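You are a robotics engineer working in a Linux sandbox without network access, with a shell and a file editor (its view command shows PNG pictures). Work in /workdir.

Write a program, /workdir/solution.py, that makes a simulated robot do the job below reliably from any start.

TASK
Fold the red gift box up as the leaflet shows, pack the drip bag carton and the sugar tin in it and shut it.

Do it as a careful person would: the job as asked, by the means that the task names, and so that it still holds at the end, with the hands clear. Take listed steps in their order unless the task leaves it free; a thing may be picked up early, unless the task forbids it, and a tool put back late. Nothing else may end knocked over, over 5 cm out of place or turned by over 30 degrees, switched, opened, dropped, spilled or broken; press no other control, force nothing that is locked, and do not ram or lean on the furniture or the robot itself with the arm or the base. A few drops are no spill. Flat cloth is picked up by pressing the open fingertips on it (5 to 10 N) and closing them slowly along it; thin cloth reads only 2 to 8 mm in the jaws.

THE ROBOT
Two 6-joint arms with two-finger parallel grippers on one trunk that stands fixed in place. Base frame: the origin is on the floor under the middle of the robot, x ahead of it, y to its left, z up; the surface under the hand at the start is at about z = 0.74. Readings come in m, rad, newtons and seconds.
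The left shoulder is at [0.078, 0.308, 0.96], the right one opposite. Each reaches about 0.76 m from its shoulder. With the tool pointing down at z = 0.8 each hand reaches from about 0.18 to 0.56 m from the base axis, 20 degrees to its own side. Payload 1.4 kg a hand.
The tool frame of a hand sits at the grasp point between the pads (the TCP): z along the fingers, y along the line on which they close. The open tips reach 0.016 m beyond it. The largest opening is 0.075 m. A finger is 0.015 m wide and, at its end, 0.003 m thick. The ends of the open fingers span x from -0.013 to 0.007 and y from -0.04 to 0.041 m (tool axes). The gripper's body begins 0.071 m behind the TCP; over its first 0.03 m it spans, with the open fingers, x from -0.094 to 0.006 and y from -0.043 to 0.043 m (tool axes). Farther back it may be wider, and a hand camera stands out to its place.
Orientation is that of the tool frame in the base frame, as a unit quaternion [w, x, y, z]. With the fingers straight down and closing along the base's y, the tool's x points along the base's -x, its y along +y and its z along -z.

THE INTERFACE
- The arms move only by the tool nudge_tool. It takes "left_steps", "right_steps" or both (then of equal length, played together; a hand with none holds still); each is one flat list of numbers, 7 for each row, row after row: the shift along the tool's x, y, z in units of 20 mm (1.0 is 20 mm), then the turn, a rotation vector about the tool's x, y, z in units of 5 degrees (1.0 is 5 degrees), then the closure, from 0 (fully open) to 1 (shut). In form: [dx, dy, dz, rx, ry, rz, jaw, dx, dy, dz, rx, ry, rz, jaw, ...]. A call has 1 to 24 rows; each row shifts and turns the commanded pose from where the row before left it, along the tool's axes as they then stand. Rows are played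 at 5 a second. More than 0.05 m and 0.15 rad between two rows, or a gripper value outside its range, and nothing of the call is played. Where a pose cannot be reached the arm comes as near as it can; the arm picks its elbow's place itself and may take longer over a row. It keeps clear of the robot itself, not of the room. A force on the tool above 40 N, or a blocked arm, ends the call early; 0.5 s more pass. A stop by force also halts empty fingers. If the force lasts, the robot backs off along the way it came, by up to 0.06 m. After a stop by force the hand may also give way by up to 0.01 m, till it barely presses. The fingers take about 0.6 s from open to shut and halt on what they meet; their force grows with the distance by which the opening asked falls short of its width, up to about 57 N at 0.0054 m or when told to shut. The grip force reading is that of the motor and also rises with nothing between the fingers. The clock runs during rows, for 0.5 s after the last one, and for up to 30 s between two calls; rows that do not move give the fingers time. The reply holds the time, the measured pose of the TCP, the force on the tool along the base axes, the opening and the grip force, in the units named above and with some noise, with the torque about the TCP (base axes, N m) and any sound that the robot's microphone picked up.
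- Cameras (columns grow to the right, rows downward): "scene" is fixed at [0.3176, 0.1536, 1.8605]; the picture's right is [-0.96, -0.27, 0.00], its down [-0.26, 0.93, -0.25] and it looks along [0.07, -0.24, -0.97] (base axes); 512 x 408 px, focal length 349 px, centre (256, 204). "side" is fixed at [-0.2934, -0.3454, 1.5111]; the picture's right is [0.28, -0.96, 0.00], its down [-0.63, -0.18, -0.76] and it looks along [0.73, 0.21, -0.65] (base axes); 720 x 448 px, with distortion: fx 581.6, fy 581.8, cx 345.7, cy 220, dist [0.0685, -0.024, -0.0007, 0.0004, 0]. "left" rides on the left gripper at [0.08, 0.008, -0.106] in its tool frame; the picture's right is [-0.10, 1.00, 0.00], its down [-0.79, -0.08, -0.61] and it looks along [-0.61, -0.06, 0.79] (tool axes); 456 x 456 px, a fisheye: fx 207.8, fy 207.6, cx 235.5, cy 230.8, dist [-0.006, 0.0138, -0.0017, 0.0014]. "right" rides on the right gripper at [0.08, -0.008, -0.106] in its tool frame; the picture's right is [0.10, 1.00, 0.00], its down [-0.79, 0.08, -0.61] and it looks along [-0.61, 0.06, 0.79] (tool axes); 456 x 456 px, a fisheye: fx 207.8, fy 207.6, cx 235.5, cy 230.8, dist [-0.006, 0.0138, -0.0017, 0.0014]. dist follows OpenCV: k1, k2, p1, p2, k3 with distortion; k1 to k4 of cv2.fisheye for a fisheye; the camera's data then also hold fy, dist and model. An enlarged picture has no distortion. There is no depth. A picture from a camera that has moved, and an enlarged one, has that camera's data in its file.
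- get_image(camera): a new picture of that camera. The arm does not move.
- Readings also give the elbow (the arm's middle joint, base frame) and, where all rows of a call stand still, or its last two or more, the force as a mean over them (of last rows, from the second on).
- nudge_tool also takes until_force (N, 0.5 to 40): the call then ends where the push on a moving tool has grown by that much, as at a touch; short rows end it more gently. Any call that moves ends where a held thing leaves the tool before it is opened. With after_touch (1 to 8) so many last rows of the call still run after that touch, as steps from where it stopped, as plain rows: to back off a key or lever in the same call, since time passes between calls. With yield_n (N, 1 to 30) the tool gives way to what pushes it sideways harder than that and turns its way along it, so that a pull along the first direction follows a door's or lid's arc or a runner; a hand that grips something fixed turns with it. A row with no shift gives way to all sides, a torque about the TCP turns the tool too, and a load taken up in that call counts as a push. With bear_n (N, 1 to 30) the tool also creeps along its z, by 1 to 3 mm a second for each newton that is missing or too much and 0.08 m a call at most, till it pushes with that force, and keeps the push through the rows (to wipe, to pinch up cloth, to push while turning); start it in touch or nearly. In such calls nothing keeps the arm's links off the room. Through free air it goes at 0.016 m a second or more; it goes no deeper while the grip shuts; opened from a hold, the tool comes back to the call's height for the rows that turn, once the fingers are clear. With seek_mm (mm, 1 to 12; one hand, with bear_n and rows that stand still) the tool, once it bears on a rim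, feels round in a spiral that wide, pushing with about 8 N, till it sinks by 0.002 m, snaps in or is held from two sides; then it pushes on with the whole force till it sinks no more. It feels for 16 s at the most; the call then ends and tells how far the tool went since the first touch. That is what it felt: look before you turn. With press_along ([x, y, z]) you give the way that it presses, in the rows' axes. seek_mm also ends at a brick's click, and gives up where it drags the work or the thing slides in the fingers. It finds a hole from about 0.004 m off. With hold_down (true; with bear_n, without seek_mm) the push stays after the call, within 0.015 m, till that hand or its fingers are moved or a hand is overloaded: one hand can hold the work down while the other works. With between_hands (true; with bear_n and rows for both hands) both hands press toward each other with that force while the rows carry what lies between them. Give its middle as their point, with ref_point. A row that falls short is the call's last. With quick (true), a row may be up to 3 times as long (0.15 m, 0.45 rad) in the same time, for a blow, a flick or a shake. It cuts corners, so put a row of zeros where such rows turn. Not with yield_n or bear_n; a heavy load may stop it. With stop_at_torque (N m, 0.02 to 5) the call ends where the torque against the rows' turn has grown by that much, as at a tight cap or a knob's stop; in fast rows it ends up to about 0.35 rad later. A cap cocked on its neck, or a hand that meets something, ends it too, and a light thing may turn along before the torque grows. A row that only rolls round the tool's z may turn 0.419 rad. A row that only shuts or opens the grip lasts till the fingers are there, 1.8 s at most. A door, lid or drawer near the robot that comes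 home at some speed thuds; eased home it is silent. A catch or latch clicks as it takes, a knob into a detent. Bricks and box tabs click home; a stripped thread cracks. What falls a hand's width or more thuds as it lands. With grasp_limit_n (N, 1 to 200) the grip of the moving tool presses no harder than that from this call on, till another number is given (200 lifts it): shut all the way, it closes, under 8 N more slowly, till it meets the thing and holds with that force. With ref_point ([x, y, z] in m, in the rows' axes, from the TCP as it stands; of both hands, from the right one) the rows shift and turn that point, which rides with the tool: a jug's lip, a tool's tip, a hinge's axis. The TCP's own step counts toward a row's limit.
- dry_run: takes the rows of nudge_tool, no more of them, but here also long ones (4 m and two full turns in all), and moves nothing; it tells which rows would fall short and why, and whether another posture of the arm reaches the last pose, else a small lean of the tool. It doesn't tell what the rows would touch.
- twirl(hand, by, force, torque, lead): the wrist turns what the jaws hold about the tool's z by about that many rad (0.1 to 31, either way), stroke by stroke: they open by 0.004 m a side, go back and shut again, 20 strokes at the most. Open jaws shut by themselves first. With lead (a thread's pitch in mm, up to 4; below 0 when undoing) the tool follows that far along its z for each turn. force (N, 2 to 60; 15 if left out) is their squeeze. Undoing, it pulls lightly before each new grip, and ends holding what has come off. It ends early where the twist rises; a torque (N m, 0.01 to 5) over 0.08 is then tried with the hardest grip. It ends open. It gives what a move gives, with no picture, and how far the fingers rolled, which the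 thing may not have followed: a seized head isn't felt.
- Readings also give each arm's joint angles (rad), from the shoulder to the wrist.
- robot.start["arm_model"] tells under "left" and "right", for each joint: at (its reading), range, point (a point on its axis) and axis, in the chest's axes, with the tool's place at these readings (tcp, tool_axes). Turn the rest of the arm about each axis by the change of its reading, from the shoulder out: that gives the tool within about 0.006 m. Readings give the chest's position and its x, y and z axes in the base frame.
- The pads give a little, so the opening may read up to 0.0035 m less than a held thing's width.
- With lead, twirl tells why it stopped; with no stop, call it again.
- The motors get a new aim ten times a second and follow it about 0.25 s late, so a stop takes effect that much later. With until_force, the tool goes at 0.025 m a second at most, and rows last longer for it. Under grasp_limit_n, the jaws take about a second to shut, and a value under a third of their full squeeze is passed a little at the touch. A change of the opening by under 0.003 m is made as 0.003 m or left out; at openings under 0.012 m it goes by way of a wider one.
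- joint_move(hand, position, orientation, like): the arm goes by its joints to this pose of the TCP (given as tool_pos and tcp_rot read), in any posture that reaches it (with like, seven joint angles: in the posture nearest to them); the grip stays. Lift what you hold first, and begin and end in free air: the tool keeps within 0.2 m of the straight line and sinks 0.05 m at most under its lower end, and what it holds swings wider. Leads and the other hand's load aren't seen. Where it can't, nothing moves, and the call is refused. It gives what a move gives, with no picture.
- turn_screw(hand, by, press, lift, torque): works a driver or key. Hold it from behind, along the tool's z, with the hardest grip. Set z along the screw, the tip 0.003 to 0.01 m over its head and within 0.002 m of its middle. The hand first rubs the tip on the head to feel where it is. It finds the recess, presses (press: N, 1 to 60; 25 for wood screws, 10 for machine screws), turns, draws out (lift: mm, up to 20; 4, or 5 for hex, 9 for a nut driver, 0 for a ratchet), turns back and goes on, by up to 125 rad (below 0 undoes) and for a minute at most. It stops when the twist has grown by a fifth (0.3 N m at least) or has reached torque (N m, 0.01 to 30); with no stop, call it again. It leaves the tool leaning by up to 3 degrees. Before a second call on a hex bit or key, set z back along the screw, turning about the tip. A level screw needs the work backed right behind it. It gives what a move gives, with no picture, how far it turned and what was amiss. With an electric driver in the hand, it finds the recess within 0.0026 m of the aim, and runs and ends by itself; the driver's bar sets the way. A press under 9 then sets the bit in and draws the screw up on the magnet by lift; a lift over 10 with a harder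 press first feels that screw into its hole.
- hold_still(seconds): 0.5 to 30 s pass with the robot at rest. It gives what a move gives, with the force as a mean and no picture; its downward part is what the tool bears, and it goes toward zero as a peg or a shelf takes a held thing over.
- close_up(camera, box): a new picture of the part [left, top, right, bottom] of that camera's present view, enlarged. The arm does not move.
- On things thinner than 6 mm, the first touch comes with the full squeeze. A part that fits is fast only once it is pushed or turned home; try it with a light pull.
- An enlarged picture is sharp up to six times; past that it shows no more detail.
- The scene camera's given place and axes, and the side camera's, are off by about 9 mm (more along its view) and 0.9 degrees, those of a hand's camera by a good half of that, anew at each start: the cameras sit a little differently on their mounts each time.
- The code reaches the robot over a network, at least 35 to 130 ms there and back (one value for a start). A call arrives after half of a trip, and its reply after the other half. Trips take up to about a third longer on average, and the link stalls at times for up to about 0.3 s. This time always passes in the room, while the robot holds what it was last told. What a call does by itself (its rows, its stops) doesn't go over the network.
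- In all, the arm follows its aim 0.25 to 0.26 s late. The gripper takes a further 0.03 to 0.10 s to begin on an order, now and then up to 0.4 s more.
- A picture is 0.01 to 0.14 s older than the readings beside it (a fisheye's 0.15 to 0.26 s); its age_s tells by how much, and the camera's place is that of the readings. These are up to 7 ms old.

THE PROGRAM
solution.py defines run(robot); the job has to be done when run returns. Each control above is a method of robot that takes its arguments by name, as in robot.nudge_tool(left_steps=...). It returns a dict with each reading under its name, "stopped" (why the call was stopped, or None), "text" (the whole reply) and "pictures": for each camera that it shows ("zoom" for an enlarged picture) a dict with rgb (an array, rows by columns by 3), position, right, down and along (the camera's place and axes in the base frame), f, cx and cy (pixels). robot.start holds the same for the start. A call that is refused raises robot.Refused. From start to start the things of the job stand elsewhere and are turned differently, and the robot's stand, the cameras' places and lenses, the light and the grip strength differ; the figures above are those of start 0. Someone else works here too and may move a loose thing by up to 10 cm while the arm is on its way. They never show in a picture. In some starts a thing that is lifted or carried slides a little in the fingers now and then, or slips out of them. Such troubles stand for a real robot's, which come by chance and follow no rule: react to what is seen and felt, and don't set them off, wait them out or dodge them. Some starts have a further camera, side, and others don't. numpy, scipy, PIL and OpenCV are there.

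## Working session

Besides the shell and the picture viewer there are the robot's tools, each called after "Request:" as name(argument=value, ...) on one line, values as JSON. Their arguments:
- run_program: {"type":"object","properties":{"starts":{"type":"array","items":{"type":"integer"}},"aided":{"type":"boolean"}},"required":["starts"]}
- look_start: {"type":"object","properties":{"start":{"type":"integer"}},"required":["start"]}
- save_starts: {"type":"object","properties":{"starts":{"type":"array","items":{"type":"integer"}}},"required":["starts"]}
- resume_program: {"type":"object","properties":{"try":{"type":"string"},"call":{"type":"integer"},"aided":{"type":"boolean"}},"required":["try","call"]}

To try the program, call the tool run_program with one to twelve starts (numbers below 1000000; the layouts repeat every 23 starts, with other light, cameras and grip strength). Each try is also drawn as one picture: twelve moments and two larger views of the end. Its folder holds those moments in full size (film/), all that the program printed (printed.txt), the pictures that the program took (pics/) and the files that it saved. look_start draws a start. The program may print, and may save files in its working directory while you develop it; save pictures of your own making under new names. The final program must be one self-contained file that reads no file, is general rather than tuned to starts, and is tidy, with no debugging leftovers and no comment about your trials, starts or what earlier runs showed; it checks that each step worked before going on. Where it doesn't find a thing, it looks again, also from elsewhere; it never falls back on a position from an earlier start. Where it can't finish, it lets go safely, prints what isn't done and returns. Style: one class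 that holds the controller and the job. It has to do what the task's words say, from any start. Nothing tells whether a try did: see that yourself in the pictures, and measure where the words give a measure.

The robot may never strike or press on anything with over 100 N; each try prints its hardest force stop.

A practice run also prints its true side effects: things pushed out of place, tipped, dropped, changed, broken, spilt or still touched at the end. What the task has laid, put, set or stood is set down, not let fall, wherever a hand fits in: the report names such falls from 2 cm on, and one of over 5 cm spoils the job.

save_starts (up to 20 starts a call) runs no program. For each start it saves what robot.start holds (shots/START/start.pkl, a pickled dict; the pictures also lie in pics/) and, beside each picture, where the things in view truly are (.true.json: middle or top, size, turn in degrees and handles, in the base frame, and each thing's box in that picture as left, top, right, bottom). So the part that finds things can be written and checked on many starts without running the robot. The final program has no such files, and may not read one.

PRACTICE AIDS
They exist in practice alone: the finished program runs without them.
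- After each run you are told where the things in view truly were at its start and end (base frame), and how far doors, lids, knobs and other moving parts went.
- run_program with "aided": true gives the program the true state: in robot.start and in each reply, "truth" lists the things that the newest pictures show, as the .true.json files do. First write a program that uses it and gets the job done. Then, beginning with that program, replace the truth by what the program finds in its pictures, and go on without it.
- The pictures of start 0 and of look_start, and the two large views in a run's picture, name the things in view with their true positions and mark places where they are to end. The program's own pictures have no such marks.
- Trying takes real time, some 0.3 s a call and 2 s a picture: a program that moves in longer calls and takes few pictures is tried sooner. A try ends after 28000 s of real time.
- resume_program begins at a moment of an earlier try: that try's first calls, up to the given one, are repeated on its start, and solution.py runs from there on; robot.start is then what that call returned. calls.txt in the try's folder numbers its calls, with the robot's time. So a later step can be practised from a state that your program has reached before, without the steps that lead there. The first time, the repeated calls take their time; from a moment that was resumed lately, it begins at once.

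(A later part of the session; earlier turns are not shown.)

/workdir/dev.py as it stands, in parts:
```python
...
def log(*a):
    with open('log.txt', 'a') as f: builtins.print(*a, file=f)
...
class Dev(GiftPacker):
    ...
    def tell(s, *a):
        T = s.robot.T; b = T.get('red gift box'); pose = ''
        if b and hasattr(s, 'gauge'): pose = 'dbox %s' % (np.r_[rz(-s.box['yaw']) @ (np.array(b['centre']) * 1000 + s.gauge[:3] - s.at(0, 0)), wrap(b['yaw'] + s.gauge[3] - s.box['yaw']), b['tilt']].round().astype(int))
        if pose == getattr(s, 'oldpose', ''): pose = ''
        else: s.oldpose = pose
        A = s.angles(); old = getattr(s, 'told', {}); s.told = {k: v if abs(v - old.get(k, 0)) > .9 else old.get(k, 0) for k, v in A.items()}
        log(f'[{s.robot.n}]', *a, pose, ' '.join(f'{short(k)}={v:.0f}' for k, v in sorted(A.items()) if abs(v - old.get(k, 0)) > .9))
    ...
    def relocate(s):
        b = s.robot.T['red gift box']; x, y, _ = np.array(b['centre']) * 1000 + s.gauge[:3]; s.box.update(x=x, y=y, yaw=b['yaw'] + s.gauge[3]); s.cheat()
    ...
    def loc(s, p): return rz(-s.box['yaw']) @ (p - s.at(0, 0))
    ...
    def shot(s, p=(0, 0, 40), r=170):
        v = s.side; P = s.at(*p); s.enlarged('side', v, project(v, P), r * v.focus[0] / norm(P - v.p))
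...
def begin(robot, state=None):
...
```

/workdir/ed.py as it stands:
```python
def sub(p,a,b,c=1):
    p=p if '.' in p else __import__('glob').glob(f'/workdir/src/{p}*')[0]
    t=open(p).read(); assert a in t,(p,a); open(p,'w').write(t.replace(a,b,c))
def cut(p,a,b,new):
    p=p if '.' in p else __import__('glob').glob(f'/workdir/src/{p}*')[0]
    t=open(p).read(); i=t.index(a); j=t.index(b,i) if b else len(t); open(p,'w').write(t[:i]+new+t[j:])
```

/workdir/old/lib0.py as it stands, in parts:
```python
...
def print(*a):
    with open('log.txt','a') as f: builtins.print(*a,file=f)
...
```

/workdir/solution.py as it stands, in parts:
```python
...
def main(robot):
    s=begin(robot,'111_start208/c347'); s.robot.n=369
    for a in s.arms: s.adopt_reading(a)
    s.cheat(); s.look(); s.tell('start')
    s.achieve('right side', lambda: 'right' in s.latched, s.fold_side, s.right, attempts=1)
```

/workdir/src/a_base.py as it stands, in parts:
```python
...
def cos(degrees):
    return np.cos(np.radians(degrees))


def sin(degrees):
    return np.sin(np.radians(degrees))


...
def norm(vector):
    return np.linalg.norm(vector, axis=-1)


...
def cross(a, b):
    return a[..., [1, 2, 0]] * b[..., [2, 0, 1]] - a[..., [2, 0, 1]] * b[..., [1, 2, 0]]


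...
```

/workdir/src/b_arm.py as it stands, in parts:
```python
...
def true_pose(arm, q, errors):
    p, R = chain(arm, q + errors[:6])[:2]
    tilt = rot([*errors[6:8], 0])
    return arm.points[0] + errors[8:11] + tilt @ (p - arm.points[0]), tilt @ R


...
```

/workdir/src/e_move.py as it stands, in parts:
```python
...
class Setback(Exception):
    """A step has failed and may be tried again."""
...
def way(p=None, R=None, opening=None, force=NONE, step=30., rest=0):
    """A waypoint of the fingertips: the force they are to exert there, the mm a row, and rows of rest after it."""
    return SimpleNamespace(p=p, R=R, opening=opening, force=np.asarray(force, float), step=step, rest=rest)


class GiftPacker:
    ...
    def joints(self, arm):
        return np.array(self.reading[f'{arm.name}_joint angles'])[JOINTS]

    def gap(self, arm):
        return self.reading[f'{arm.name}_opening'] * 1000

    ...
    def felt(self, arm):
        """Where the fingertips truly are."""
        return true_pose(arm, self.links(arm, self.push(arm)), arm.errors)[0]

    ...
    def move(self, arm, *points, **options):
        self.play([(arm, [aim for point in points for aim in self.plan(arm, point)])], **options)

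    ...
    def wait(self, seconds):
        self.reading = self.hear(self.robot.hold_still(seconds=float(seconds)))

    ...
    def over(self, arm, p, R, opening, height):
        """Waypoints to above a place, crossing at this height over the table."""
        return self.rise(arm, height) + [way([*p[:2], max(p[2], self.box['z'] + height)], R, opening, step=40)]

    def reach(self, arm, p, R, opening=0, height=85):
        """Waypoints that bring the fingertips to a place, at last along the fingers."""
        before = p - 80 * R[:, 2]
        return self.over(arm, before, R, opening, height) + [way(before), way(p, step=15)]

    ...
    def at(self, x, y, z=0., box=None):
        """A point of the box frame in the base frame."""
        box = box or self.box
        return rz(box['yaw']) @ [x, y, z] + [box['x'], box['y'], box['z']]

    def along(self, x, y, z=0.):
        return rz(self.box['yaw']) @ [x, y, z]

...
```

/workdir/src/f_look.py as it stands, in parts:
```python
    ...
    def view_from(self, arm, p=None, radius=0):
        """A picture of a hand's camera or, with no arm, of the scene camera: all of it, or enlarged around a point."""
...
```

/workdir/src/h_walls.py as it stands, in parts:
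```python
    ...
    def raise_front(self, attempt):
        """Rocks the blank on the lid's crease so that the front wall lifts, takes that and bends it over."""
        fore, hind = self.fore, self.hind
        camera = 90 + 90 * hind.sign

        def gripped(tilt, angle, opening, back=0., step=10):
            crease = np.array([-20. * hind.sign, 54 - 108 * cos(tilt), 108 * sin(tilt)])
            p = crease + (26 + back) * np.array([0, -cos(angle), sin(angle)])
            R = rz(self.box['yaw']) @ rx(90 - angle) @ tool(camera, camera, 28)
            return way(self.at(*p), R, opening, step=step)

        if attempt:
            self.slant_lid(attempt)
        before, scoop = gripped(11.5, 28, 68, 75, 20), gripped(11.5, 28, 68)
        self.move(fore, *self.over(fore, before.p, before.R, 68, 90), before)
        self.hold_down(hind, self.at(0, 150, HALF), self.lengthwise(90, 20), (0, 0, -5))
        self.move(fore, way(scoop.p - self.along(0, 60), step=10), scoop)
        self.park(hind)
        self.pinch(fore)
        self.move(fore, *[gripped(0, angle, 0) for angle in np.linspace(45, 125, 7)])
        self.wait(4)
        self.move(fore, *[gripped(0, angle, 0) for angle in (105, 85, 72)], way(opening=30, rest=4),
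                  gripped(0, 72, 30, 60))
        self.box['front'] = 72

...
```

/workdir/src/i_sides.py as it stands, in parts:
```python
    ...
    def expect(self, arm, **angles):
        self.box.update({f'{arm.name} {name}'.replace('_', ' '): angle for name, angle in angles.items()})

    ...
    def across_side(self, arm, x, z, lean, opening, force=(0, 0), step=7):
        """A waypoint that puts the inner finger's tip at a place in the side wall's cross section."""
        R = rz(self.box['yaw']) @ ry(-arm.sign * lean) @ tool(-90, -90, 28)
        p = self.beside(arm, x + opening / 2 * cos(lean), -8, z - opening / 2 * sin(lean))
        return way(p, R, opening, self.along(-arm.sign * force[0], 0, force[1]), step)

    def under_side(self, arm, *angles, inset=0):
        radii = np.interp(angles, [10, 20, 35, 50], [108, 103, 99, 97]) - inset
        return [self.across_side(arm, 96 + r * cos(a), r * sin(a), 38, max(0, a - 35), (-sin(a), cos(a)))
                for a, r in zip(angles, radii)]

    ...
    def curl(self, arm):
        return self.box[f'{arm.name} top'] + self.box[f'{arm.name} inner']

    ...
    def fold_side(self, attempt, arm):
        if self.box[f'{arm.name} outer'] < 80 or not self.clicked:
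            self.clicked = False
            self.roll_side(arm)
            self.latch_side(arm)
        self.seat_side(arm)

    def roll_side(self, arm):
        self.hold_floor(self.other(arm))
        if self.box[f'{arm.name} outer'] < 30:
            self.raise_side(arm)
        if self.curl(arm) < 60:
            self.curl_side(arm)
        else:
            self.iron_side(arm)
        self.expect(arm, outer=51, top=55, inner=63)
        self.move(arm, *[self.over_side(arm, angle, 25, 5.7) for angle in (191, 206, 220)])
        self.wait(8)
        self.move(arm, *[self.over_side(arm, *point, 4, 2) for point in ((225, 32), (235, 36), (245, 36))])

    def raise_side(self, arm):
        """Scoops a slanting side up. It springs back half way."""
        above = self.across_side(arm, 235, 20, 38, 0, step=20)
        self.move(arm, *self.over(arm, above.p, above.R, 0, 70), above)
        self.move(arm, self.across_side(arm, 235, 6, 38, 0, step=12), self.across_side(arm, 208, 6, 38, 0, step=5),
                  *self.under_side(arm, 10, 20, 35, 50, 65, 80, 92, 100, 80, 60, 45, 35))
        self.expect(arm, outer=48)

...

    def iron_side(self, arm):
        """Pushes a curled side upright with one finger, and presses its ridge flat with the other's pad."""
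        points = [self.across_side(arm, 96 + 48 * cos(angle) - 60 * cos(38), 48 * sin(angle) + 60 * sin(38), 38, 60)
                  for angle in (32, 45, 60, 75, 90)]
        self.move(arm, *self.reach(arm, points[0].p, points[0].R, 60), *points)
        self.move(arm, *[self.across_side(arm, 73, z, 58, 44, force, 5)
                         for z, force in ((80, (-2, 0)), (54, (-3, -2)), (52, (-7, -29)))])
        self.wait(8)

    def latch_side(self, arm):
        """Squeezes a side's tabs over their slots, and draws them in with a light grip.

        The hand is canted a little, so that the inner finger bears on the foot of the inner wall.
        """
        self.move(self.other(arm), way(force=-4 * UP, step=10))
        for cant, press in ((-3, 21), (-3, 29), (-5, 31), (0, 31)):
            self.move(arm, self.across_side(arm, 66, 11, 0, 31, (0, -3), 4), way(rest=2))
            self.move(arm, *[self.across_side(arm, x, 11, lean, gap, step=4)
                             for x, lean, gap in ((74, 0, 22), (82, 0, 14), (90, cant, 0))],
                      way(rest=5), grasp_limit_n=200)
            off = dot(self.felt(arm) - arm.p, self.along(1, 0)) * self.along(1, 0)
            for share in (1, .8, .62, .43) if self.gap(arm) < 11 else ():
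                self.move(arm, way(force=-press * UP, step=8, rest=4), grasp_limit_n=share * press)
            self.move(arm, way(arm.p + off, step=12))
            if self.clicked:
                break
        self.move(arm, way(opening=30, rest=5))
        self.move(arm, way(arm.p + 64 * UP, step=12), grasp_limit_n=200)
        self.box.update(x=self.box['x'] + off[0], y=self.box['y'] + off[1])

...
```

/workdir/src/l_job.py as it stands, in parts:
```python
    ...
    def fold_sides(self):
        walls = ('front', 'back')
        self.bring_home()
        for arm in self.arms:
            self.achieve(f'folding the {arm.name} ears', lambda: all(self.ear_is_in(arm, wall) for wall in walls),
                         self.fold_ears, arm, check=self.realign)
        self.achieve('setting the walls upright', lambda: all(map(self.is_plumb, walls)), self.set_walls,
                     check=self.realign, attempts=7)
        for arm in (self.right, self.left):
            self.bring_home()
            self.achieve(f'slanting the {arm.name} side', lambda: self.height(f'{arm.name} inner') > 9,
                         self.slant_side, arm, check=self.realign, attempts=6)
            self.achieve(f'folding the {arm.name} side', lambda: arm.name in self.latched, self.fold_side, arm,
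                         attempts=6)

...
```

```bash
cd /workdir; sed -n 23,45p src/h_walls.py; python - <<'E'
import re,glob
out=[]
for f in sorted(glob.glob('runs/09[2-9]*/log.txt')+glob.glob('runs/1[01]*/log.txt')):
    A={}; L=open(f).read().split('\n'); cur=None
    for l in L:
        if 'LOOK' not in l:
            for k,v in re.findall(r'\b([LR][IOT])=(-?\d+)',l): A[k]=int(v)
        if l.strip()=='>> fold_side':
            s='L' if A.get('RO',0)>80 else 'R'; cur=[A.get(s+'I',0),A.get(s+'T',0),A.get(s+'O',0),0,s]; out.append(cur)
        elif l.startswith('>> fold_side') and cur: cur[3]+=1
print(len(out),' '.join(f'{s}{i}/{t}/{o}'+('*'*n) for i,t,o,n,s in sorted(out)))
print(sum(len(re.findall(r'>> slant_side \d',open(f).read())) for f in glob.glob('runs/09[2-9]*/log.txt')+glob.glob('runs/1[01]*/log.txt')))
E
```

```text
    def lift_edge(self, arm, name, length, aside, camera, angle, push):
        """Sets a flat run of panels aslant: one finger's pad presses on its cut edge and rolls up with it."""
        out = self.on_panel(name, 0, length)[1]

        def at_edge(a, off=NONE, push=0., lift=0., step=5.):
            edge, radial, normal = self.on_panel(name, a, length, aside)
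            R = tool(self.box['yaw'] + camera, azimuth(out), max(12 - a, -10))
            finger = R[:, 1] * np.sign(R[:, 1] @ out) * 17
            return way(edge - HALF * normal - finger + off, R, 34, lift * normal - push * radial, step)

        landing = at_edge(0, 8 * out)
        self.move(arm, *self.over(arm, landing.p, landing.R, 34, 90), at_edge(0, 8 * out + 12 * UP, step=20))
        self.move(arm, landing, way(rest=2), at_edge(0, 8 * out, 0, -3), at_edge(0, NONE, 2, -2.5, 3),
                  at_edge(0, NONE, max(push, 7), -2.5))
        self.move(arm, at_edge(0, NONE, push, -1))
        give = (arm.p - self.felt(arm)) @ out
        for a in np.arange(4, angle + 1, 4):
            self.move(arm, at_edge(a, NONE, push, .5, 2.5))
            if (arm.p - self.felt(arm)) @ self.on_panel(name, a, 0)[1] > give + 5:
                break
        self.wait(10)
        self.move(arm, at_edge(a, NONE, 3, 0, 10), at_edge(a, 30 * out, step=15))

102 R4/10/0 L5/7/0 R6/6/0 L6/7/0 R7/4/0 R7/7/0 R8/2/0 L8/3/0 R8/3/0 R8/3/0 R8/3/0 R8/3/0 R8/3/0 R8/3/0 R8/3/0 R8/3/0 R8/3/0 R8/3/0 L8/3/0* R8/3/0***** L8/4/0 L8/4/0 L8/4/0 R8/4/0 R8/4/0 R8/4/0 L8/5/0 L8/7/0 L8/7/0 R8/8/0 L9/3/0 L9/3/0 R9/3/0 R9/3/0 R9/3/0 L9/4/0 L9/4/0 L9/4/0 L9/4/0 L9/4/0 R9/4/0 R9/4/0 L9/5/0 L9/5/0 L10/-1/2 R10/2/0 R10/2/0 L10/3/0 R10/3/0 L10/3/0* L10/4/0 L10/4/0 L10/4/0 L10/4/0 L10/4/0 L10/4/0 L10/4/0 L10/4/0 L10/4/0 R10/4/0 R10/4/0 R10/4/0 R10/4/0 L10/4/0* L10/4/0* R10/6/0 L10/7/0 L11/4/0 L11/4/0 L11/4/0 R11/4/0 R11/5/0 R11/6/0 L12/0/0 R12/0/1 R12/3/0 R12/3/0 R12/3/0 L12/4/0 L12/4/0 L12/4/0 R12/4/1 L12/5/0 R12/5/0 R12/7/0 R13/3/0 R13/3/0 R13/4/0 R13/4/0 L14/4/0 L16/2/0 R17/0/0 R17/6/0 L18/7/0 R18/7/0 L22/4/0 L22/6/0**** L23/4/0 R25/3/0* L27/4/0* L28/4/0* R33/1/0
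17
```

```bash
cd /workdir && python - <<'E'
from ed import *
sub('i_',"""        else:
            self.iron_side(arm)
""","""        else:
            self.erect_side(arm)
        if self.curl(arm) > 24:
            self.iron_side(arm)
""")
cut('i_',"    def iron_side(self, arm):","    def latch_side",'''    def erect_side(self, arm):
        """Pushes a curled side upright with the outer finger, while the inner one passes over it."""
        points = [self.across_side(arm, 96 + 48 * cos(angle) - 60 * cos(38), 48 * sin(angle) + 60 * sin(38), 38, 60)
                  for angle in (32, 45, 60, 75, 90)]
        self.move(arm, *self.reach(arm, points[0].p, points[0].R, 60), *points,
                  self.across_side(arm, 73, 80, 58, 44, (-2, 0), 5))

    def iron_side(self, arm):
        """Presses the ridge flat with the inner finger's pad, or a crease that is already soft takes all the bend."""
        self.move(arm, self.across_side(arm, 73, 54, 58, 44, (-3, -2), 5),
                  self.across_side(arm, 73, 52, 58, 44, (-7, -29), 5))
        self.wait(8)

''')
sub('i_',"""        self.move(arm, self.across_side(arm, 235, 6, 38, 0, step=12), self.across_side(arm, 208, 6, 38, 0, step=5),
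                  *self.under_side(arm, 10, 20, 35, 50, 65, 80, 92, 100, 80, 60, 45, 35))
""","""        inset = min(48, 55 - 55 * cos(self.curl(arm)))
        self.move(arm, self.across_side(arm, 235, 6, 38, 0, step=12),
                  self.across_side(arm, 208 - inset, 6, 38, 0, step=5),
                  *self.under_side(arm, 10, 20, 35, 50, 65, 80, 92, 100, 80, 60, 45, 35, inset=inset))
""")
sub('l_',"""self.fold_side, arm,
                         attempts=6)""","""self.fold_side, arm,
                         check=self.realign, attempts=6)""")
E
./mk - < main10.tmp
```

```text
(no output)
```

Request:
resume_program(try="110_start208", call=369, aided=true)

```text
start 208: the program ran to its end; ended at 1100 s after 52 calls; force stops 0; side effects: none; picture: runs/113_start208/film.png
truly, at the start (base frame, m): red gift box middle [0.446, -0.007, 0.742], turned -59.0 degrees; drip bag carton middle [0.507, 0.315, 0.749], turned -146.0 degrees; red gift box inside top [0.45, -0.005, 0.743], turned -59.0 degrees; sugar tin middle [0.461, -0.354, 0.749], turned -160.0 degrees; red gift box left inner wall middle [0.348, 0.154, 0.742], turned to 0.0 degrees (shut 90.0, open 0.0); red gift box left wall top middle [0.365, 0.127, 0.742], turned to 0.0 degrees (shut 90.0, open 0.0); red gift box left front ear middle [0.317, 0.048, 0.742], turned to -0.0 degrees (shut 90.0, open 0.0); red gift box left outer wall middle [0.382, 0.098, 0.742], turned to -0.0 degrees (shut 90.0, open 0.0); red gift box right front ear middle [0.435, -0.146, 0.742], turned to -0.0 degrees (shut 90.0, open 0.0); red gift box front wall middle [0.375, -0.05, 0.742], turned to 0.0 degrees (shut 90.0, open 0.0); red gift box left back ear middle [0.457, 0.133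, 0.742], turned to 0.0 degrees (shut 90.0, open 0.0); red gift box right outer wall middle [0.51, -0.112, 0.742], turned to -0.0 degrees (shut 90.0, open 0.0); red gift box right wall top middle [0.527, -0.14, 0.742], turned to 0.0 degrees (shut 90.0, open 0.0); red gift box right inner wall middle [0.544, -0.168, 0.742], turned to 0.0 degrees (shut 90.0, open 0.0); red gift box back wall middle [0.518, 0.037, 0.742], turned to -0.0 degrees (shut 90.0, open 0.0); red gift box left lid wing middle [0.534, 0.168, 0.742], turned to 0.0 degrees (shut 90.0, open 0.0)
truly, at the end (base frame, m): red gift box middle [0.411, 0.008, 0.742], turned -89.0 degrees; drip bag carton middle [0.539, 0.366, 0.749], turned -146.0 degrees; red gift box inside top [0.415, 0.008, 0.743], turned -89.0 degrees; sugar tin middle [0.461, -0.354, 0.749], turned -160.0 degrees; red gift box left inner wall middle [0.407, 0.196, 0.743], turned to -0.0 degrees (shut 90.0, open 0.0); red gift box left wall top middle [0.408, 0.164, 0.743], turned to -0.0 degrees (shut 90.0, open 0.0); red gift box left lid wing middle [0.497, 0.113, 0.843], turned to 0.1 degrees (shut 90.0, open 0.0); red gift box right lid wing middle [0.501, -0.094, 0.843], turned to -0.1 degrees (shut 90.0, open 0.0); red gift box right wall top middle [0.413, -0.082, 0.801], turned to 93.0 degrees (shut 90.0, open 0.0); red gift box left outer wall middle [0.409, 0.131, 0.742], turned to 0.7 degrees (shut 90.0, open 0.0); red gift box left front ear middle [0.379, 0.097, 0.77], turned to 91.2 degrees (shut 90.0, open 0.0); red gift box right front ear middle [0.382, -0.082, 0.77], turned to 89.5 degrees (shut 90.0, open 0.0); red gift box right outer wall middle [0.413, -0.085, 0.772], turned to 89.5 degrees (shut 90.0, open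 0.0); red gift box left back ear middle [0.44, 0.099, 0.771], turned to 90.1 degrees (shut 90.0, open 0.0); red gift box right inner wall middle [0.413, -0.078, 0.772], turned to 86.3 degrees (shut 90.0, open 0.0); red gift box right back ear middle [0.444, -0.081, 0.771], turned to 89.5 degrees (shut 90.0, open 0.0)
truly, parts that move: red gift box left inner wall turns from 90 (shut) to 0 (open) degrees: 0 at the start, 0 to 0 on the way, -0 at the end; red gift box left wall top turns from 90 (shut) to 0 (open) degrees: 0 at the start, 0 to 0 on the way, -0 at the end; red gift box left front ear turns from 90 (shut) to 0 (open) degrees: -0 at the start, -0 to 91.2 on the way, 91.2 at the end; red gift box left outer wall turns from 90 (shut) to 0 (open) degrees: -0 at the start, -0 to 0.9 on the way, 0.7 at the end; red gift box right front ear turns from 90 (shut) to 0 (open) degrees: -0 at the start, -0 to 92.2 on the way, 89.5 at the end; red gift box front wall turns from 90 (shut) to 0 (open) degrees: 0 at the start, 0 to 89.1 on the way, 89.1 at the end; red gift box left back ear turns from 90 (shut) to 0 (open) degrees: 0 at the start, 0 to 90.1 on the way, 90.1 at the end; red gift box right outer wall turns from 90 (shut) to 0 (open) degrees: -0 at the start, -0 to 90.5 on the way, 89.5 at the end
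```

```bash
cd /workdir && cat runs/113_start208/log.txt | sed 's/  */ /g; s/\[ /[/g' | grep -E "=|STOP|HEARD" | cut -c1-150 | head -30
```

```text
[375] start dbox [1 -1 0 0 0] LBE=90 RFE=92 RI=33 RT=1
[377] l [-35 8 4] e[-1 -2 0] F[0 1 -16] o0 front=89
[380] r [169 -8 51] e[-2 -1 2] F[-1 0 -1] o0 RO=35
[381] r [116 -8 66] e[-3 4 4] F[0 0 0] o57 RI=45 RO=79 RT=6
[382] r [88 -8 47] e[-1 1 -4] F[2 -2 -2] o50 RBE=89 RI=101 RO=89 RT=12
[383] r [85 -8 33] e[-2 -4 -7] F[-4 -1 -26] o46 RFE=89 RI=120 RO=85 RT=11
[385] r [86 -8 39] e[0 -14 -9] F[1 1 -3] o29 RI=141 RO=90 RT=9
 STOPPED 387 stopped in row 8 (right hand): the held thing left the tool; the commanded pose is now the measured one
[390] r [87 -8 26] e[-4 -11 -6] F[1 1 -2] o22 dbox [0 -1 0 0 0] RFE=90 RI=134 RT=26
[392] r [82 -8 11] e[0 -4 -4] F[0 0 1] o32 dbox [1 0 0 0 0] RI=135 RT=20
[393] r [90 -8 11] e[-1 -4 -2] F[0 0 1] o9 dbox [0 1 1 0 1] RI=122 RT=57
[394] r [90 -8 11] e[-3 -4 -5] F[0 0 -18] o9 dbox [0 1 0 0 0] RI=120 RT=60
[396] r [90 -8 11] e[-3 -4 -5] F[0 0 -19] o9 RI=119 RT=60
[399] r [82 -8 11] e[-2 -4 -2] F[1 0 2] o31 RI=114 RO=89 RT=44
[400] r [90 -8 11] e[-2 -4 -1] F[0 0 0] o9 dbox [0 1 1 0 0] RI=122 RO=90 RT=58
[401] r [90 -8 11] e[-3 -7 -7] F[1 0 -26] o9 dbox [0 1 0 0 0] RI=120 RT=60
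[403] r [90 -8 11] e[-3 -6 -6] F[1 0 -26] o9 RI=118 RT=61
[404] r [90 -8 11] e[-2 -6 -9] F[1 -1 -25] o9 RI=103 RT=77
 HEARD 405 heard: click, click
[405] r [88 -8 11] e[1 -4 -6] F[0 -1 3] o10 RI=100 RT=80
[406] r [88 -8 11] e[0 -3 -4] F[0 0 2] o30 RO=90 RT=79
[412] r [89 1 63] e[-2 -3 -3] F[1 0 -22] o0 RI=87 RT=94
```

```bash
cd /workdir && cp src/i_sides.py /tmp/i_new.py && cp old/src_110/i_sides.py src/i_sides.py && python - <<'E'
from ed import *
sub('i_',"""        self.move(arm, self.across_side(arm, 235, 6, 38, 0, step=12), self.across_side(arm, 208, 6, 38, 0, step=5),
                  *self.under_side(arm, 10, 20, 35, 50, 65, 80, 92, 100, 80, 60, 45, 35))
""","""        inset = min(48, 55 - 55 * cos(self.curl(arm)))
        self.move(arm, self.across_side(arm, 235, 6, 38, 0, step=12),
                  self.across_side(arm, 208 - inset, 6, 38, 0, step=5),
                  *self.under_side(arm, 10, 20, 35, 50, 65, 80, 92, 100, 80, 60, 45, 35, inset=inset))
""")
E
sed -i 's/s.robot.n=369/s.robot.n=431/; s/attempts=1/attempts=2, check=s.realign/' main10.tmp; ./mk - < main10.tmp
```

```text
(no output)
```

Request:
resume_program(try="110_start208", call=431, aided=true)

```text
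start 208: the program ran to its end; ended at 1392 s after 113 calls; force stops 2, the hardest at 72 N; side effects: none; picture: runs/114_start208/film.png
truly, at the start (base frame, m): red gift box middle [0.446, -0.007, 0.742], turned -59.0 degrees; drip bag carton middle [0.507, 0.315, 0.749], turned -146.0 degrees; red gift box inside top [0.45, -0.005, 0.743], turned -59.0 degrees; sugar tin middle [0.461, -0.354, 0.749], turned -160.0 degrees; red gift box left inner wall middle [0.348, 0.154, 0.742], turned to 0.0 degrees (shut 90.0, open 0.0); red gift box left wall top middle [0.365, 0.127, 0.742], turned to 0.0 degrees (shut 90.0, open 0.0); red gift box left front ear middle [0.317, 0.048, 0.742], turned to -0.0 degrees (shut 90.0, open 0.0); red gift box left outer wall middle [0.382, 0.098, 0.742], turned to -0.0 degrees (shut 90.0, open 0.0); red gift box right front ear middle [0.435, -0.146, 0.742], turned to -0.0 degrees (shut 90.0, open 0.0); red gift box front wall middle [0.375, -0.05, 0.742], turned to 0.0 degrees (shut 90.0, open 0.0); red gift box left back ear middle [0.457, 0.133, 0.742], turned to 0.0 degrees (shut 90.0, open 0.0); red gift box right outer wall middle [0.51, -0.112, 0.742], turned to -0.0 degrees (shut 90.0, open 0.0); red gift box right wall top middle [0.527, -0.14, 0.742], turned to 0.0 degrees (shut 90.0, open 0.0); red gift box right inner wall middle [0.544, -0.168, 0.742], turned to 0.0 degrees (shut 90.0, open 0.0); red gift box back wall middle [0.518, 0.037, 0.742], turned to -0.0 degrees (shut 90.0, open 0.0); red gift box left lid wing middle [0.534, 0.168, 0.742], turned to 0.0 degrees (shut 90.0, open 0.0)
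truly, at the end (base frame, m): red gift box middle [0.404, 0.005, 0.742], turned -89.0 degrees; drip bag carton middle [0.539, 0.366, 0.749], turned -146.0 degrees; red gift box inside top [0.408, 0.005, 0.743], turned -89.0 degrees; sugar tin middle [0.461, -0.354, 0.749], turned -160.0 degrees; red gift box left inner wall middle [0.4, 0.193, 0.743], turned to 0.0 degrees (shut 90.0, open 0.0); red gift box right wall top middle [0.407, -0.126, 0.792], turned to 33.1 degrees (shut 90.0, open 0.0); red gift box left wall top middle [0.401, 0.16, 0.742], turned to 0.0 degrees (shut 90.0, open 0.0); red gift box right inner wall middle [0.406, -0.099, 0.806], turned to 71.9 degrees (shut 90.0, open 0.0); red gift box left lid wing middle [0.495, 0.11, 0.841], turned to 0.1 degrees (shut 90.0, open 0.0); red gift box right outer wall middle [0.406, -0.107, 0.765], turned to 51.5 degrees (shut 90.0, open 0.0); red gift box right lid wing middle [0.499, -0.097, 0.841], turned to -0.1 degrees (shut 90.0, open 0.0); red gift box left outer wall middle [0.402, 0.127, 0.742], turned to 0.4 degrees (shut 90.0, open 0.0); red gift box right front ear middle [0.375, -0.086, 0.77], turned to 89.3 degrees (shut 90.0, open 0.0); red gift box left front ear middle [0.372, 0.093, 0.77], turned to 90.8 degrees (shut 90.0, open 0.0); red gift box left back ear middle [0.435, 0.095, 0.772], turned to 89.7 degrees (shut 90.0, open 0.0); red gift box right back ear middle [0.439, -0.085, 0.772], turned to 89.2 degrees (shut 90.0, open 0.0)
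truly, parts that move: red gift box left inner wall turns from 90 (shut) to 0 (open) degrees: 0 at the start, 0 to 0 on the way, 0 at the end; red gift box left wall top turns from 90 (shut) to 0 (open) degrees: 0 at the start, 0 to 0 on the way, 0 at the end; red gift box left front ear turns from 90 (shut) to 0 (open) degrees: -0 at the start, -0 to 91.2 on the way, 90.8 at the end; red gift box left outer wall turns from 90 (shut) to 0 (open) degrees: -0 at the start, -0 to 0.9 on the way, 0.4 at the end; red gift box right front ear turns from 90 (shut) to 0 (open) degrees: -0 at the start, -0 to 115 on the way, 89.3 at the end; red gift box front wall turns from 90 (shut) to 0 (open) degrees: 0 at the start, 0 to 91.2 on the way, 89.2 at the end; red gift box left back ear turns from 90 (shut) to 0 (open) degrees: 0 at the start, 0 to 90.1 on the way, 89.7 at the end; red gift box right outer wall turns from 90 (shut) to 0 (open) degrees: -0 at the start, -0.1 to 91.1 on the way, 51.5 at the end
right side: stopped in row 12 (right hand): the force on the tool passed its limit at 43 N (the readings are from after the stop); the commanded pose is now the measured one
right side: the tabs are not home
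```

```bash
cd /workdir && cat runs/114_start208/log.txt | sed 's/  */ /g; s/\[ /[/g' | grep -E "=|STOP|HEARD" | cut -c1-150 | head -30
```

```text
[437] start dbox [1 -2 0 0 0] front=86 LBE=90 RI=44 RO=22 RT=26
[439] l [-35 8 4] e[1 -2 0] F[0 0 -15] o0 dbox [1 -1 0 0 0] RFE=92
[442] r [148 -8 37] e[-2 4 8] F[-2 1 -3] o0 RI=57 RO=30 RT=39
[443] r [72 -8 66] e[51 -4 -29] F[-12 2 -3] o61 dbox [-4 0 0 1 0] RI=45 RO=15 RT=46
 STOPPED 444 stopped in row 11 (right hand): the held thing left the tool; the commanded pose is now the measured one
[447] r [85 -8 33] e[-2 -15 -18] F[-2 -1 -24] o43 dbox [-27 10 0 1 0] back=86 RI=38 RO=20 RT=19
[449] r [86 -8 39] e[18 -20 -24] F[0 0 1] o28 RO=27 RT=22
[451] r [87 -8 26] e[10 -19 -6] F[-2 3 -7] o24 RI=29 RO=42 RT=38
[453] r [82 -8 11] e[15 -2 10] F[-3 3 -7] o29 dbox [-28 11 0 2 0] front=91 RFE=94 RI=34 RO=44 RT=45
[454] r [90 -8 11] e[-23 0 32] F[-1 7 -14] o3 dbox [-28 12 0 2 0] RFE=104 RI=0 RO=89 RT=4
[455] r [90 -8 11] e[-24 -2 29] F[-2 7 -33] o3 RI=1 RT=3
[459] r [67 -8 11] e[-2 1 33] F[-3 6 -14] o3 RBE=107 RFE=115 RI=2 RO=91 RT=4
[460] r [82 -8 11] e[18 2 10] F[-3 2 -7] o31 dbox [-28 13 0 2 0] RBE=89 RFE=92 RI=26 RO=40 RT=32
[461] r [90 -8 11] e[-21 5 33] F[-1 6 -14] o3 dbox [-26 14 0 3 0] RFE=106 RI=2 RO=89 RT=2
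 STOPPED 462 stopped in row 12 (right hand): the force on the tool passed its limit at 43 N (the readings are from after the stop); the commanded pose
[466] r [65 0 48] e[2 -2 -2] F[0 0 1] o14 dbox [-54 16 0 1 0] front=90 RFE=92 RI=16 RO=57 RT=14
[468] l [-336 -73 221] e[-1 -2 1] F[0 0 -1] o73 dbox [-56 16 0 1 0] RI=17 RO=56
[478] pinch 2.3 dbox [1 -4 0 0 0] back=85 front=90 RO=50
[487] dbox [1 -1 0 0 0] back=84 front=89 RT=16
[491] r [116 -8 66] e[-4 4 5] F[0 -1 1] o57 RI=31 RO=75 RT=28
[492] r [88 -8 47] e[1 -3 -7] F[2 -2 0] o50 RI=63 RO=81 RT=57
[493] r [86 -8 39] e[-2 -2 -3] F[1 -1 -1] o28 back=85 RFE=89 RI=88 RO=86
[495] r [87 -8 26] e[-4 -8 -7] F[1 0 0] o22 RI=105 RO=89
[497] r [82 -8 11] e[-1 -5 -5] F[0 0 2] o32 dbox [1 0 0 0 0] RT=53
[498] r [90 -8 11] e[-2 -4 -2] F[1 0 1] o8 dbox [0 0 1 0 1] RI=120 RO=90 RT=59
[499] r [90 -8 11] e[-4 -5 -6] F[1 0 -18] o9 dbox [0 0 0 0 0] RI=119 RT=60
[502] r [90 -8 11] e[-3 -5 -7] F[1 0 -17] o10 RI=118 RT=62
[504] r [82 -8 11] e[-2 -1 -1] F[1 0 1] o31 RI=108 RO=88 RT=49
[505] r [90 -8 11] e[-3 -2 0] F[1 0 1] o8 dbox [0 1 1 0 1] RI=121 RO=90 RT=58
[506] r [90 -8 11] e[-3 -4 -6] F[0 0 -26] o9 dbox [0 0 0 0 0] RI=119 RT=60
```

```bash
cd /workdir
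cat > main11.tmp <<'E'
def main(robot):
    s=begin(robot,'111_start208/c347'); s.robot.n=383
    log(robot.start['stopped']); log({k:v for k,v in robot.start.items() if 'force' in k or 'opening' in k})
    s.relocate(); s.tell('now')
    for a in s.arms: log(a.name, s.loc(true_pose(a,s.joints(a),a.errors)[0]).round())
    v=s.view_from(None,s.at(70,0,40),110)
    if s.side: s.shot((70,0,40),110)
    s.view_from(s.right); s.tell('seen')
E
./mk - < main11.tmp
```

```text
(no output)
```

Request:
resume_program(try="110_start208", call=383, aided=true)

```text
start 208: the program ran to its end; ended at 992 s after 3 calls; force stops 1, the hardest at 72 N; side effects: gift box right inner is still touched; picture: runs/115_start208/film.png
truly, at the start (base frame, m): red gift box middle [0.446, -0.007, 0.742], turned -59.0 degrees; drip bag carton middle [0.507, 0.315, 0.749], turned -146.0 degrees; red gift box inside top [0.45, -0.005, 0.743], turned -59.0 degrees; sugar tin middle [0.461, -0.354, 0.749], turned -160.0 degrees; red gift box left inner wall middle [0.348, 0.154, 0.742], turned to 0.0 degrees (shut 90.0, open 0.0); red gift box left wall top middle [0.365, 0.127, 0.742], turned to 0.0 degrees (shut 90.0, open 0.0); red gift box left front ear middle [0.317, 0.048, 0.742], turned to -0.0 degrees (shut 90.0, open 0.0); red gift box left outer wall middle [0.382, 0.098, 0.742], turned to -0.0 degrees (shut 90.0, open 0.0); red gift box right front ear middle [0.435, -0.146, 0.742], turned to -0.0 degrees (shut 90.0, open 0.0); red gift box front wall middle [0.375, -0.05, 0.742], turned to 0.0 degrees (shut 90.0, open 0.0); red gift box left back ear middle [0.457, 0.133, 0.742], turned to 0.0 degrees (shut 90.0, open 0.0); red gift box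 right outer wall middle [0.51, -0.112, 0.742], turned to -0.0 degrees (shut 90.0, open 0.0); red gift box right wall top middle [0.527, -0.14, 0.742], turned to 0.0 degrees (shut 90.0, open 0.0); red gift box right inner wall middle [0.544, -0.168, 0.742], turned to 0.0 degrees (shut 90.0, open 0.0); red gift box back wall middle [0.518, 0.037, 0.742], turned to -0.0 degrees (shut 90.0, open 0.0); red gift box left lid wing middle [0.534, 0.168, 0.742], turned to 0.0 degrees (shut 90.0, open 0.0)
truly, at the end (base frame, m): red gift box middle [0.419, 0.06, 0.742], turned -92.0 degrees; drip bag carton middle [0.539, 0.366, 0.749], turned -146.0 degrees; red gift box inside top [0.423, 0.06, 0.743], turned -92.0 degrees; sugar tin middle [0.461, -0.354, 0.749], turned -160.0 degrees; red gift box right inner wall middle [0.414, -0.082, 0.823], turned to 10.0 degrees (shut 90.0, open 0.0); red gift box right wall top middle [0.415, -0.068, 0.794], turned to 0.1 degrees (shut 90.0, open 0.0); red gift box front wall middle [0.365, 0.062, 0.771], turned to 88.7 degrees (shut 90.0, open 0.0); red gift box right outer wall middle [0.415, -0.05, 0.767], turned to 56.1 degrees (shut 90.0, open 0.0); red gift box back wall middle [0.475, 0.058, 0.772], turned to 87.5 degrees (shut 90.0, open 0.0); red gift box right front ear middle [0.385, -0.028, 0.771], turned to 92.3 degrees (shut 90.0, open 0.0); red gift box right back ear middle [0.447, -0.031, 0.771], turned to 89.2 degrees (shut 90.0, open 0.0); red gift box left front ear middle [0.392, 0.15, 0.771], turned to 91.1 degrees (shut 90.0, open 0.0); red gift box left back ear middle [0.454, 0.149, 0.771], turned to 90.0 degrees (shut 90.0, open 0.0); red gift box right lid wing middle [0.505, -0.047, 0.843], turned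 to -0.1 degrees (shut 90.0, open 0.0); red gift box lid middle [0.508, 0.057, 0.842], turned to -35.5 degrees (shut 90.0, open 0.0); red gift box left outer wall middle [0.424, 0.183, 0.742], turned to 0.2 degrees (shut 90.0, open 0.0)
truly, parts that move: red gift box left inner wall turns from 90 (shut) to 0 (open) degrees: 0 at the start, 0 to 0 on the way, -0 at the end; red gift box left wall top turns from 90 (shut) to 0 (open) degrees: 0 at the start, 0 to 0 on the way, -0 at the end; red gift box left front ear turns from 90 (shut) to 0 (open) degrees: -0 at the start, -0 to 91.2 on the way, 91.1 at the end; red gift box left outer wall turns from 90 (shut) to 0 (open) degrees: -0 at the start, -0 to 0.2 on the way, 0.2 at the end; red gift box right front ear turns from 90 (shut) to 0 (open) degrees: -0 at the start, -0 to 96.6 on the way, 92.3 at the end; red gift box front wall turns from 90 (shut) to 0 (open) degrees: 0 at the start, 0 to 88.8 on the way, 88.7 at the end; red gift box left back ear turns from 90 (shut) to 0 (open) degrees: 0 at the start, 0 to 90.1 on the way, 90 at the end; red gift box right outer wall turns from 90 (shut) to 0 (open) degrees: -0 at the start, -0 to 90.7 on the way, 56.1 at the end
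```

```bash
cd /workdir && cat runs/115_start208/log.txt | cut -c1-300; python - <<'E'
import cv2,numpy as np,glob
f=sorted(glob.glob('runs/115_start208/pics/*.png'))[-3:]; print(f)
cv2.imwrite('v.png',np.hstack([cv2.resize(cv2.imread(n),(400,380),interpolation=cv2.INTER_AREA) for n in f]))
E
```

```text
   STOPPED 0 stopped in row 2 (right hand): the force on the tool passed its limit at 72 N (the readings are from after the stop); the commanded pose is now the measured one
stopped in row 2 (right hand): the force on the tool passed its limit at 72 N (the readings are from after the stop); the commanded pose is now the measured one
{'left_wrist_force': [0.1, 0.1, 0.1], 'left_opening': 0.0, 'left_grip_force': 42.1, 'right_wrist_force': [-0.3, -0.3, 0.3], 'right_opening': 0.022, 'right_grip_force': 0.2}
[383] now dbox [0 0 0 0 0] front=89 LBE=90 RBE=90 RFE=92 RI=10 RO=56 RT=0
left [21.  4. 12.]
right [132.   2.  62.]
[386] seen  
['runs/115_start208/pics/438_zoom.png', 'runs/115_start208/pics/439_zoom.png', 'runs/115_start208/pics/440_right.png']
```

View /workdir/v.png

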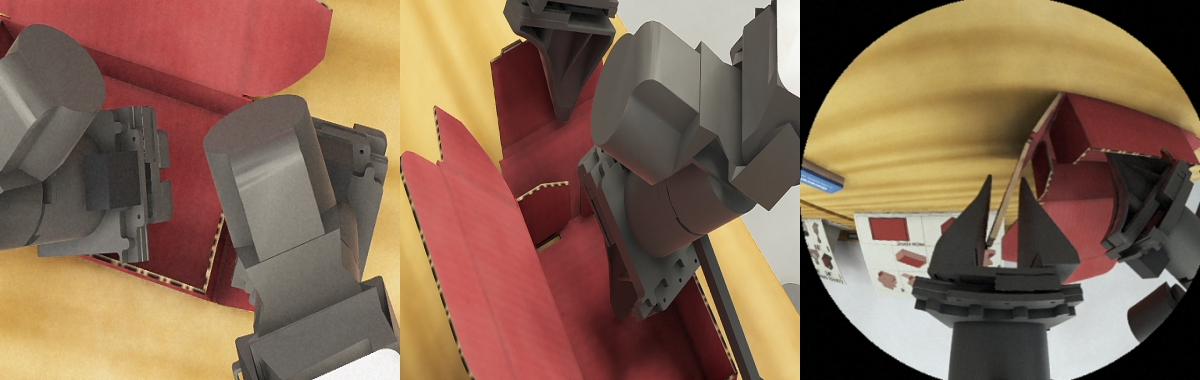

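```bash
cd /workdir; cp /tmp/i_new.py src/i_sides.py && python - <<'E'
from ed import *
sub('i_',"            self.roll_side(arm)\n","            self.roll_side(attempt, arm)\n")
sub('i_',"def roll_side(self, arm):","def roll_side(self, attempt, arm):")
sub('i_',"        if self.curl(arm) > 24:\n","        if attempt:\n")
sub('i_',"""for angle in (191, 206, 220)])
""","""for angle in (191, 206, 220)])
        if norm(cross(self.felt(arm) - arm.p, self.along(0, 1))) > 15:
            raise Setback('the side does not roll over')
""")
cut('i_','        """Scoops a slanting side up.',"        self.expect(arm, outer=48)",'''        """Scoops a slanting side up. A side that is bent is taken near its foot, as its end would fold away."""
        angles, curl = (10, 20, 35, 50, 65, 80, 92, 100, 80, 60, 45, 35), self.curl(arm)
        inset = np.interp(angles, [10, 55], [np.clip(curl - 15, 0, 55), 50 * (curl > 22)])
        above = self.across_side(arm, 235, 20, 38, 0, step=20)
        self.move(arm, *self.over(arm, above.p, above.R, 0, 70), above)
        self.move(arm, self.across_side(arm, 235, 6, 38, 0, step=12),
                  self.across_side(arm, 208 - inset[0], 6, 38, 0, step=5), *self.under_side(arm, *angles, inset=inset))
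''')
sub('i_',"""                      way(rest=5), grasp_limit_n=200)
""","""                      way(rest=5), grasp_limit_n=200)
            if self.gap(arm) < 4.5:
                raise Setback('the inner wall is not between the fingers')
""")
E
./mk - < main10.tmp
```

```text
(no output)
```

Request:
resume_program(try="110_start208", call=431, aided=true)

```text
start 208: the program ran to its end; ended at 1391 s after 110 calls; force stops 0; side effects: none; picture: runs/116_start208/film.png
truly, at the start (base frame, m): red gift box middle [0.446, -0.007, 0.742], turned -59.0 degrees; drip bag carton middle [0.507, 0.315, 0.749], turned -146.0 degrees; red gift box inside top [0.45, -0.005, 0.743], turned -59.0 degrees; sugar tin middle [0.461, -0.354, 0.749], turned -160.0 degrees; red gift box left inner wall middle [0.348, 0.154, 0.742], turned to 0.0 degrees (shut 90.0, open 0.0); red gift box left wall top middle [0.365, 0.127, 0.742], turned to 0.0 degrees (shut 90.0, open 0.0); red gift box left front ear middle [0.317, 0.048, 0.742], turned to -0.0 degrees (shut 90.0, open 0.0); red gift box left outer wall middle [0.382, 0.098, 0.742], turned to -0.0 degrees (shut 90.0, open 0.0); red gift box right front ear middle [0.435, -0.146, 0.742], turned to -0.0 degrees (shut 90.0, open 0.0); red gift box front wall middle [0.375, -0.05, 0.742], turned to 0.0 degrees (shut 90.0, open 0.0); red gift box left back ear middle [0.457, 0.133, 0.742], turned to 0.0 degrees (shut 90.0, open 0.0); red gift box right outer wall middle [0.51, -0.112, 0.742], turned to -0.0 degrees (shut 90.0, open 0.0); red gift box right wall top middle [0.527, -0.14, 0.742], turned to 0.0 degrees (shut 90.0, open 0.0); red gift box right inner wall middle [0.544, -0.168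, 0.742], turned to 0.0 degrees (shut 90.0, open 0.0); red gift box back wall middle [0.518, 0.037, 0.742], turned to -0.0 degrees (shut 90.0, open 0.0); red gift box left lid wing middle [0.534, 0.168, 0.742], turned to 0.0 degrees (shut 90.0, open 0.0)
truly, at the end (base frame, m): red gift box middle [0.407, 0.006, 0.742], turned -89.0 degrees; drip bag carton middle [0.539, 0.366, 0.749], turned -146.0 degrees; red gift box inside top [0.411, 0.006, 0.743], turned -89.0 degrees; sugar tin middle [0.461, -0.354, 0.749], turned -160.0 degrees; red gift box left inner wall middle [0.404, 0.194, 0.743], turned to 0.0 degrees (shut 90.0, open 0.0); red gift box left wall top middle [0.404, 0.162, 0.743], turned to 0.0 degrees (shut 90.0, open 0.0); red gift box left lid wing middle [0.493, 0.111, 0.843], turned to 0.1 degrees (shut 90.0, open 0.0); red gift box right lid wing middle [0.497, -0.096, 0.843], turned to -0.1 degrees (shut 90.0, open 0.0); red gift box right wall top middle [0.409, -0.084, 0.801], turned to 93.6 degrees (shut 90.0, open 0.0); red gift box left outer wall middle [0.405, 0.129, 0.742], turned to 0.6 degrees (shut 90.0, open 0.0); red gift box left front ear middle [0.375, 0.095, 0.77], turned to 90.9 degrees (shut 90.0, open 0.0); red gift box right front ear middle [0.378, -0.085, 0.77], turned to 89.5 degrees (shut 90.0, open 0.0); red gift box right outer wall middle [0.409, -0.087, 0.772], turned to 89.5 degrees (shut 90.0, open 0.0); red gift box right inner wall middle [0.409, -0.08, 0.771], turned to 85.7 degrees (shut 90.0, open 0.0); red gift box left back ear middle [0.437, 0.097, 0.771], turned to 89.8 degrees (shut 90.0, open 0.0); red gift box right back ear middle [0.44, -0.083, 0.771], turned to 89.5 degrees (shut 90.0, open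 0.0)
truly, parts that move: red gift box left inner wall turns from 90 (shut) to 0 (open) degrees: 0 at the start, 0 to 0 on the way, 0 at the end; red gift box left wall top turns from 90 (shut) to 0 (open) degrees: 0 at the start, 0 to 0 on the way, 0 at the end; red gift box left front ear turns from 90 (shut) to 0 (open) degrees: -0 at the start, -0 to 91 on the way, 90.9 at the end; red gift box left outer wall turns from 90 (shut) to 0 (open) degrees: -0 at the start, -0 to 1.3 on the way, 0.6 at the end; red gift box right front ear turns from 90 (shut) to 0 (open) degrees: -0 at the start, -0 to 92.2 on the way, 89.5 at the end; red gift box front wall turns from 90 (shut) to 0 (open) degrees: 0 at the start, 0 to 90 on the way, 89.4 at the end; red gift box left back ear turns from 90 (shut) to 0 (open) degrees: 0 at the start, 0 to 89.9 on the way, 89.8 at the end; red gift box right outer wall turns from 90 (shut) to 0 (open) degrees: -0 at the start, -0 to 90.5 on the way, 89.5 at the end
right side: the tabs are not home
```

```bash
cd /workdir && cat runs/116_start208/log.txt | sed 's/  */ /g; s/\[ /[/g' | grep -E "=|STOP|HEARD" | cut -c1-120 | head -18
```

```text
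[437] start dbox [1 -2 0 0 0] front=86 LBE=90 RI=44 RO=22 RT=26
[439] l [-35 8 4] e[3 -3 0] F[-1 0 -15] o0 dbox [1 -1 0 0 0] RFE=92
[442] r [135 -8 27] e[-3 0 4] F[-1 1 -1] o0 dbox [1 0 0 1 0] RO=47
[444] r [85 -8 61] e[0 -2 0] F[-3 1 -1] o44 RBE=90 RI=45 RO=90
[445] r [86 -8 39] e[-1 -6 -5] F[1 0 -3] o28 RFE=89 RI=88 RO=87 RT=60
[447] r [87 -8 26] e[-3 -8 -6] F[1 0 -1] o23 RI=103 RO=89
[449] r [82 -8 11] e[-1 -7 -6] F[1 0 2] o31 RT=57
[450] r [90 -8 11] e[-1 -5 -1] F[0 1 0] o8 dbox [1 2 2 1 1] LO=1 RI=118 RO=90 RT=61
[452] r [90 -8 11] e[-3 -6 -6] F[0 0 -19] o9 RI=118 RT=62
[456] r [82 -8 11] e[-1 -2 -5] F[1 0 2] o31 dbox [1 2 0 1 0] RI=106 RO=88 RT=52
[457] r [90 -8 11] e[0 -1 -2] F[0 0 1] o9 dbox [1 3 2 2 1] RI=121 RO=90 RT=59
[458] r [90 -8 11] e[-2 -3 -8] F[1 -1 -25] o9 dbox [0 2 0 1 0] RI=119 RT=61
[460] r [90 -8 11] e[-3 -4 -8] F[1 -1 -25] o9 RI=117 RT=62
[461] r [90 -8 11] e[-2 -4 -10] F[1 -1 -25] o10 RFE=90
[463] r [82 -8 11] e[-1 -2 -3] F[1 -1 2] o31 dbox [1 3 0 1 0] RI=108 RO=88 RT=50
[464] r [90 -8 11] e[-2 -2 0] F[0 1 1] o9 dbox [0 4 2 2 1] RI=120 RO=90 RT=60
[465] r [90 -8 11] e[-4 -7 -7] F[1 0 -28] o9 dbox [0 3 0 1 0] RI=119 RT=61
[467] r [90 -8 11] e[-3 -7 -10] F[1 -1 -27] o10 RI=118 RT=62
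```

```bash
cd /workdir; sed -i 's/s.robot.n=431/s.robot.n=369/; s/attempts=2/attempts=3/' main10.tmp; ./mk - < main10.tmp
```

```text
(no output)
```

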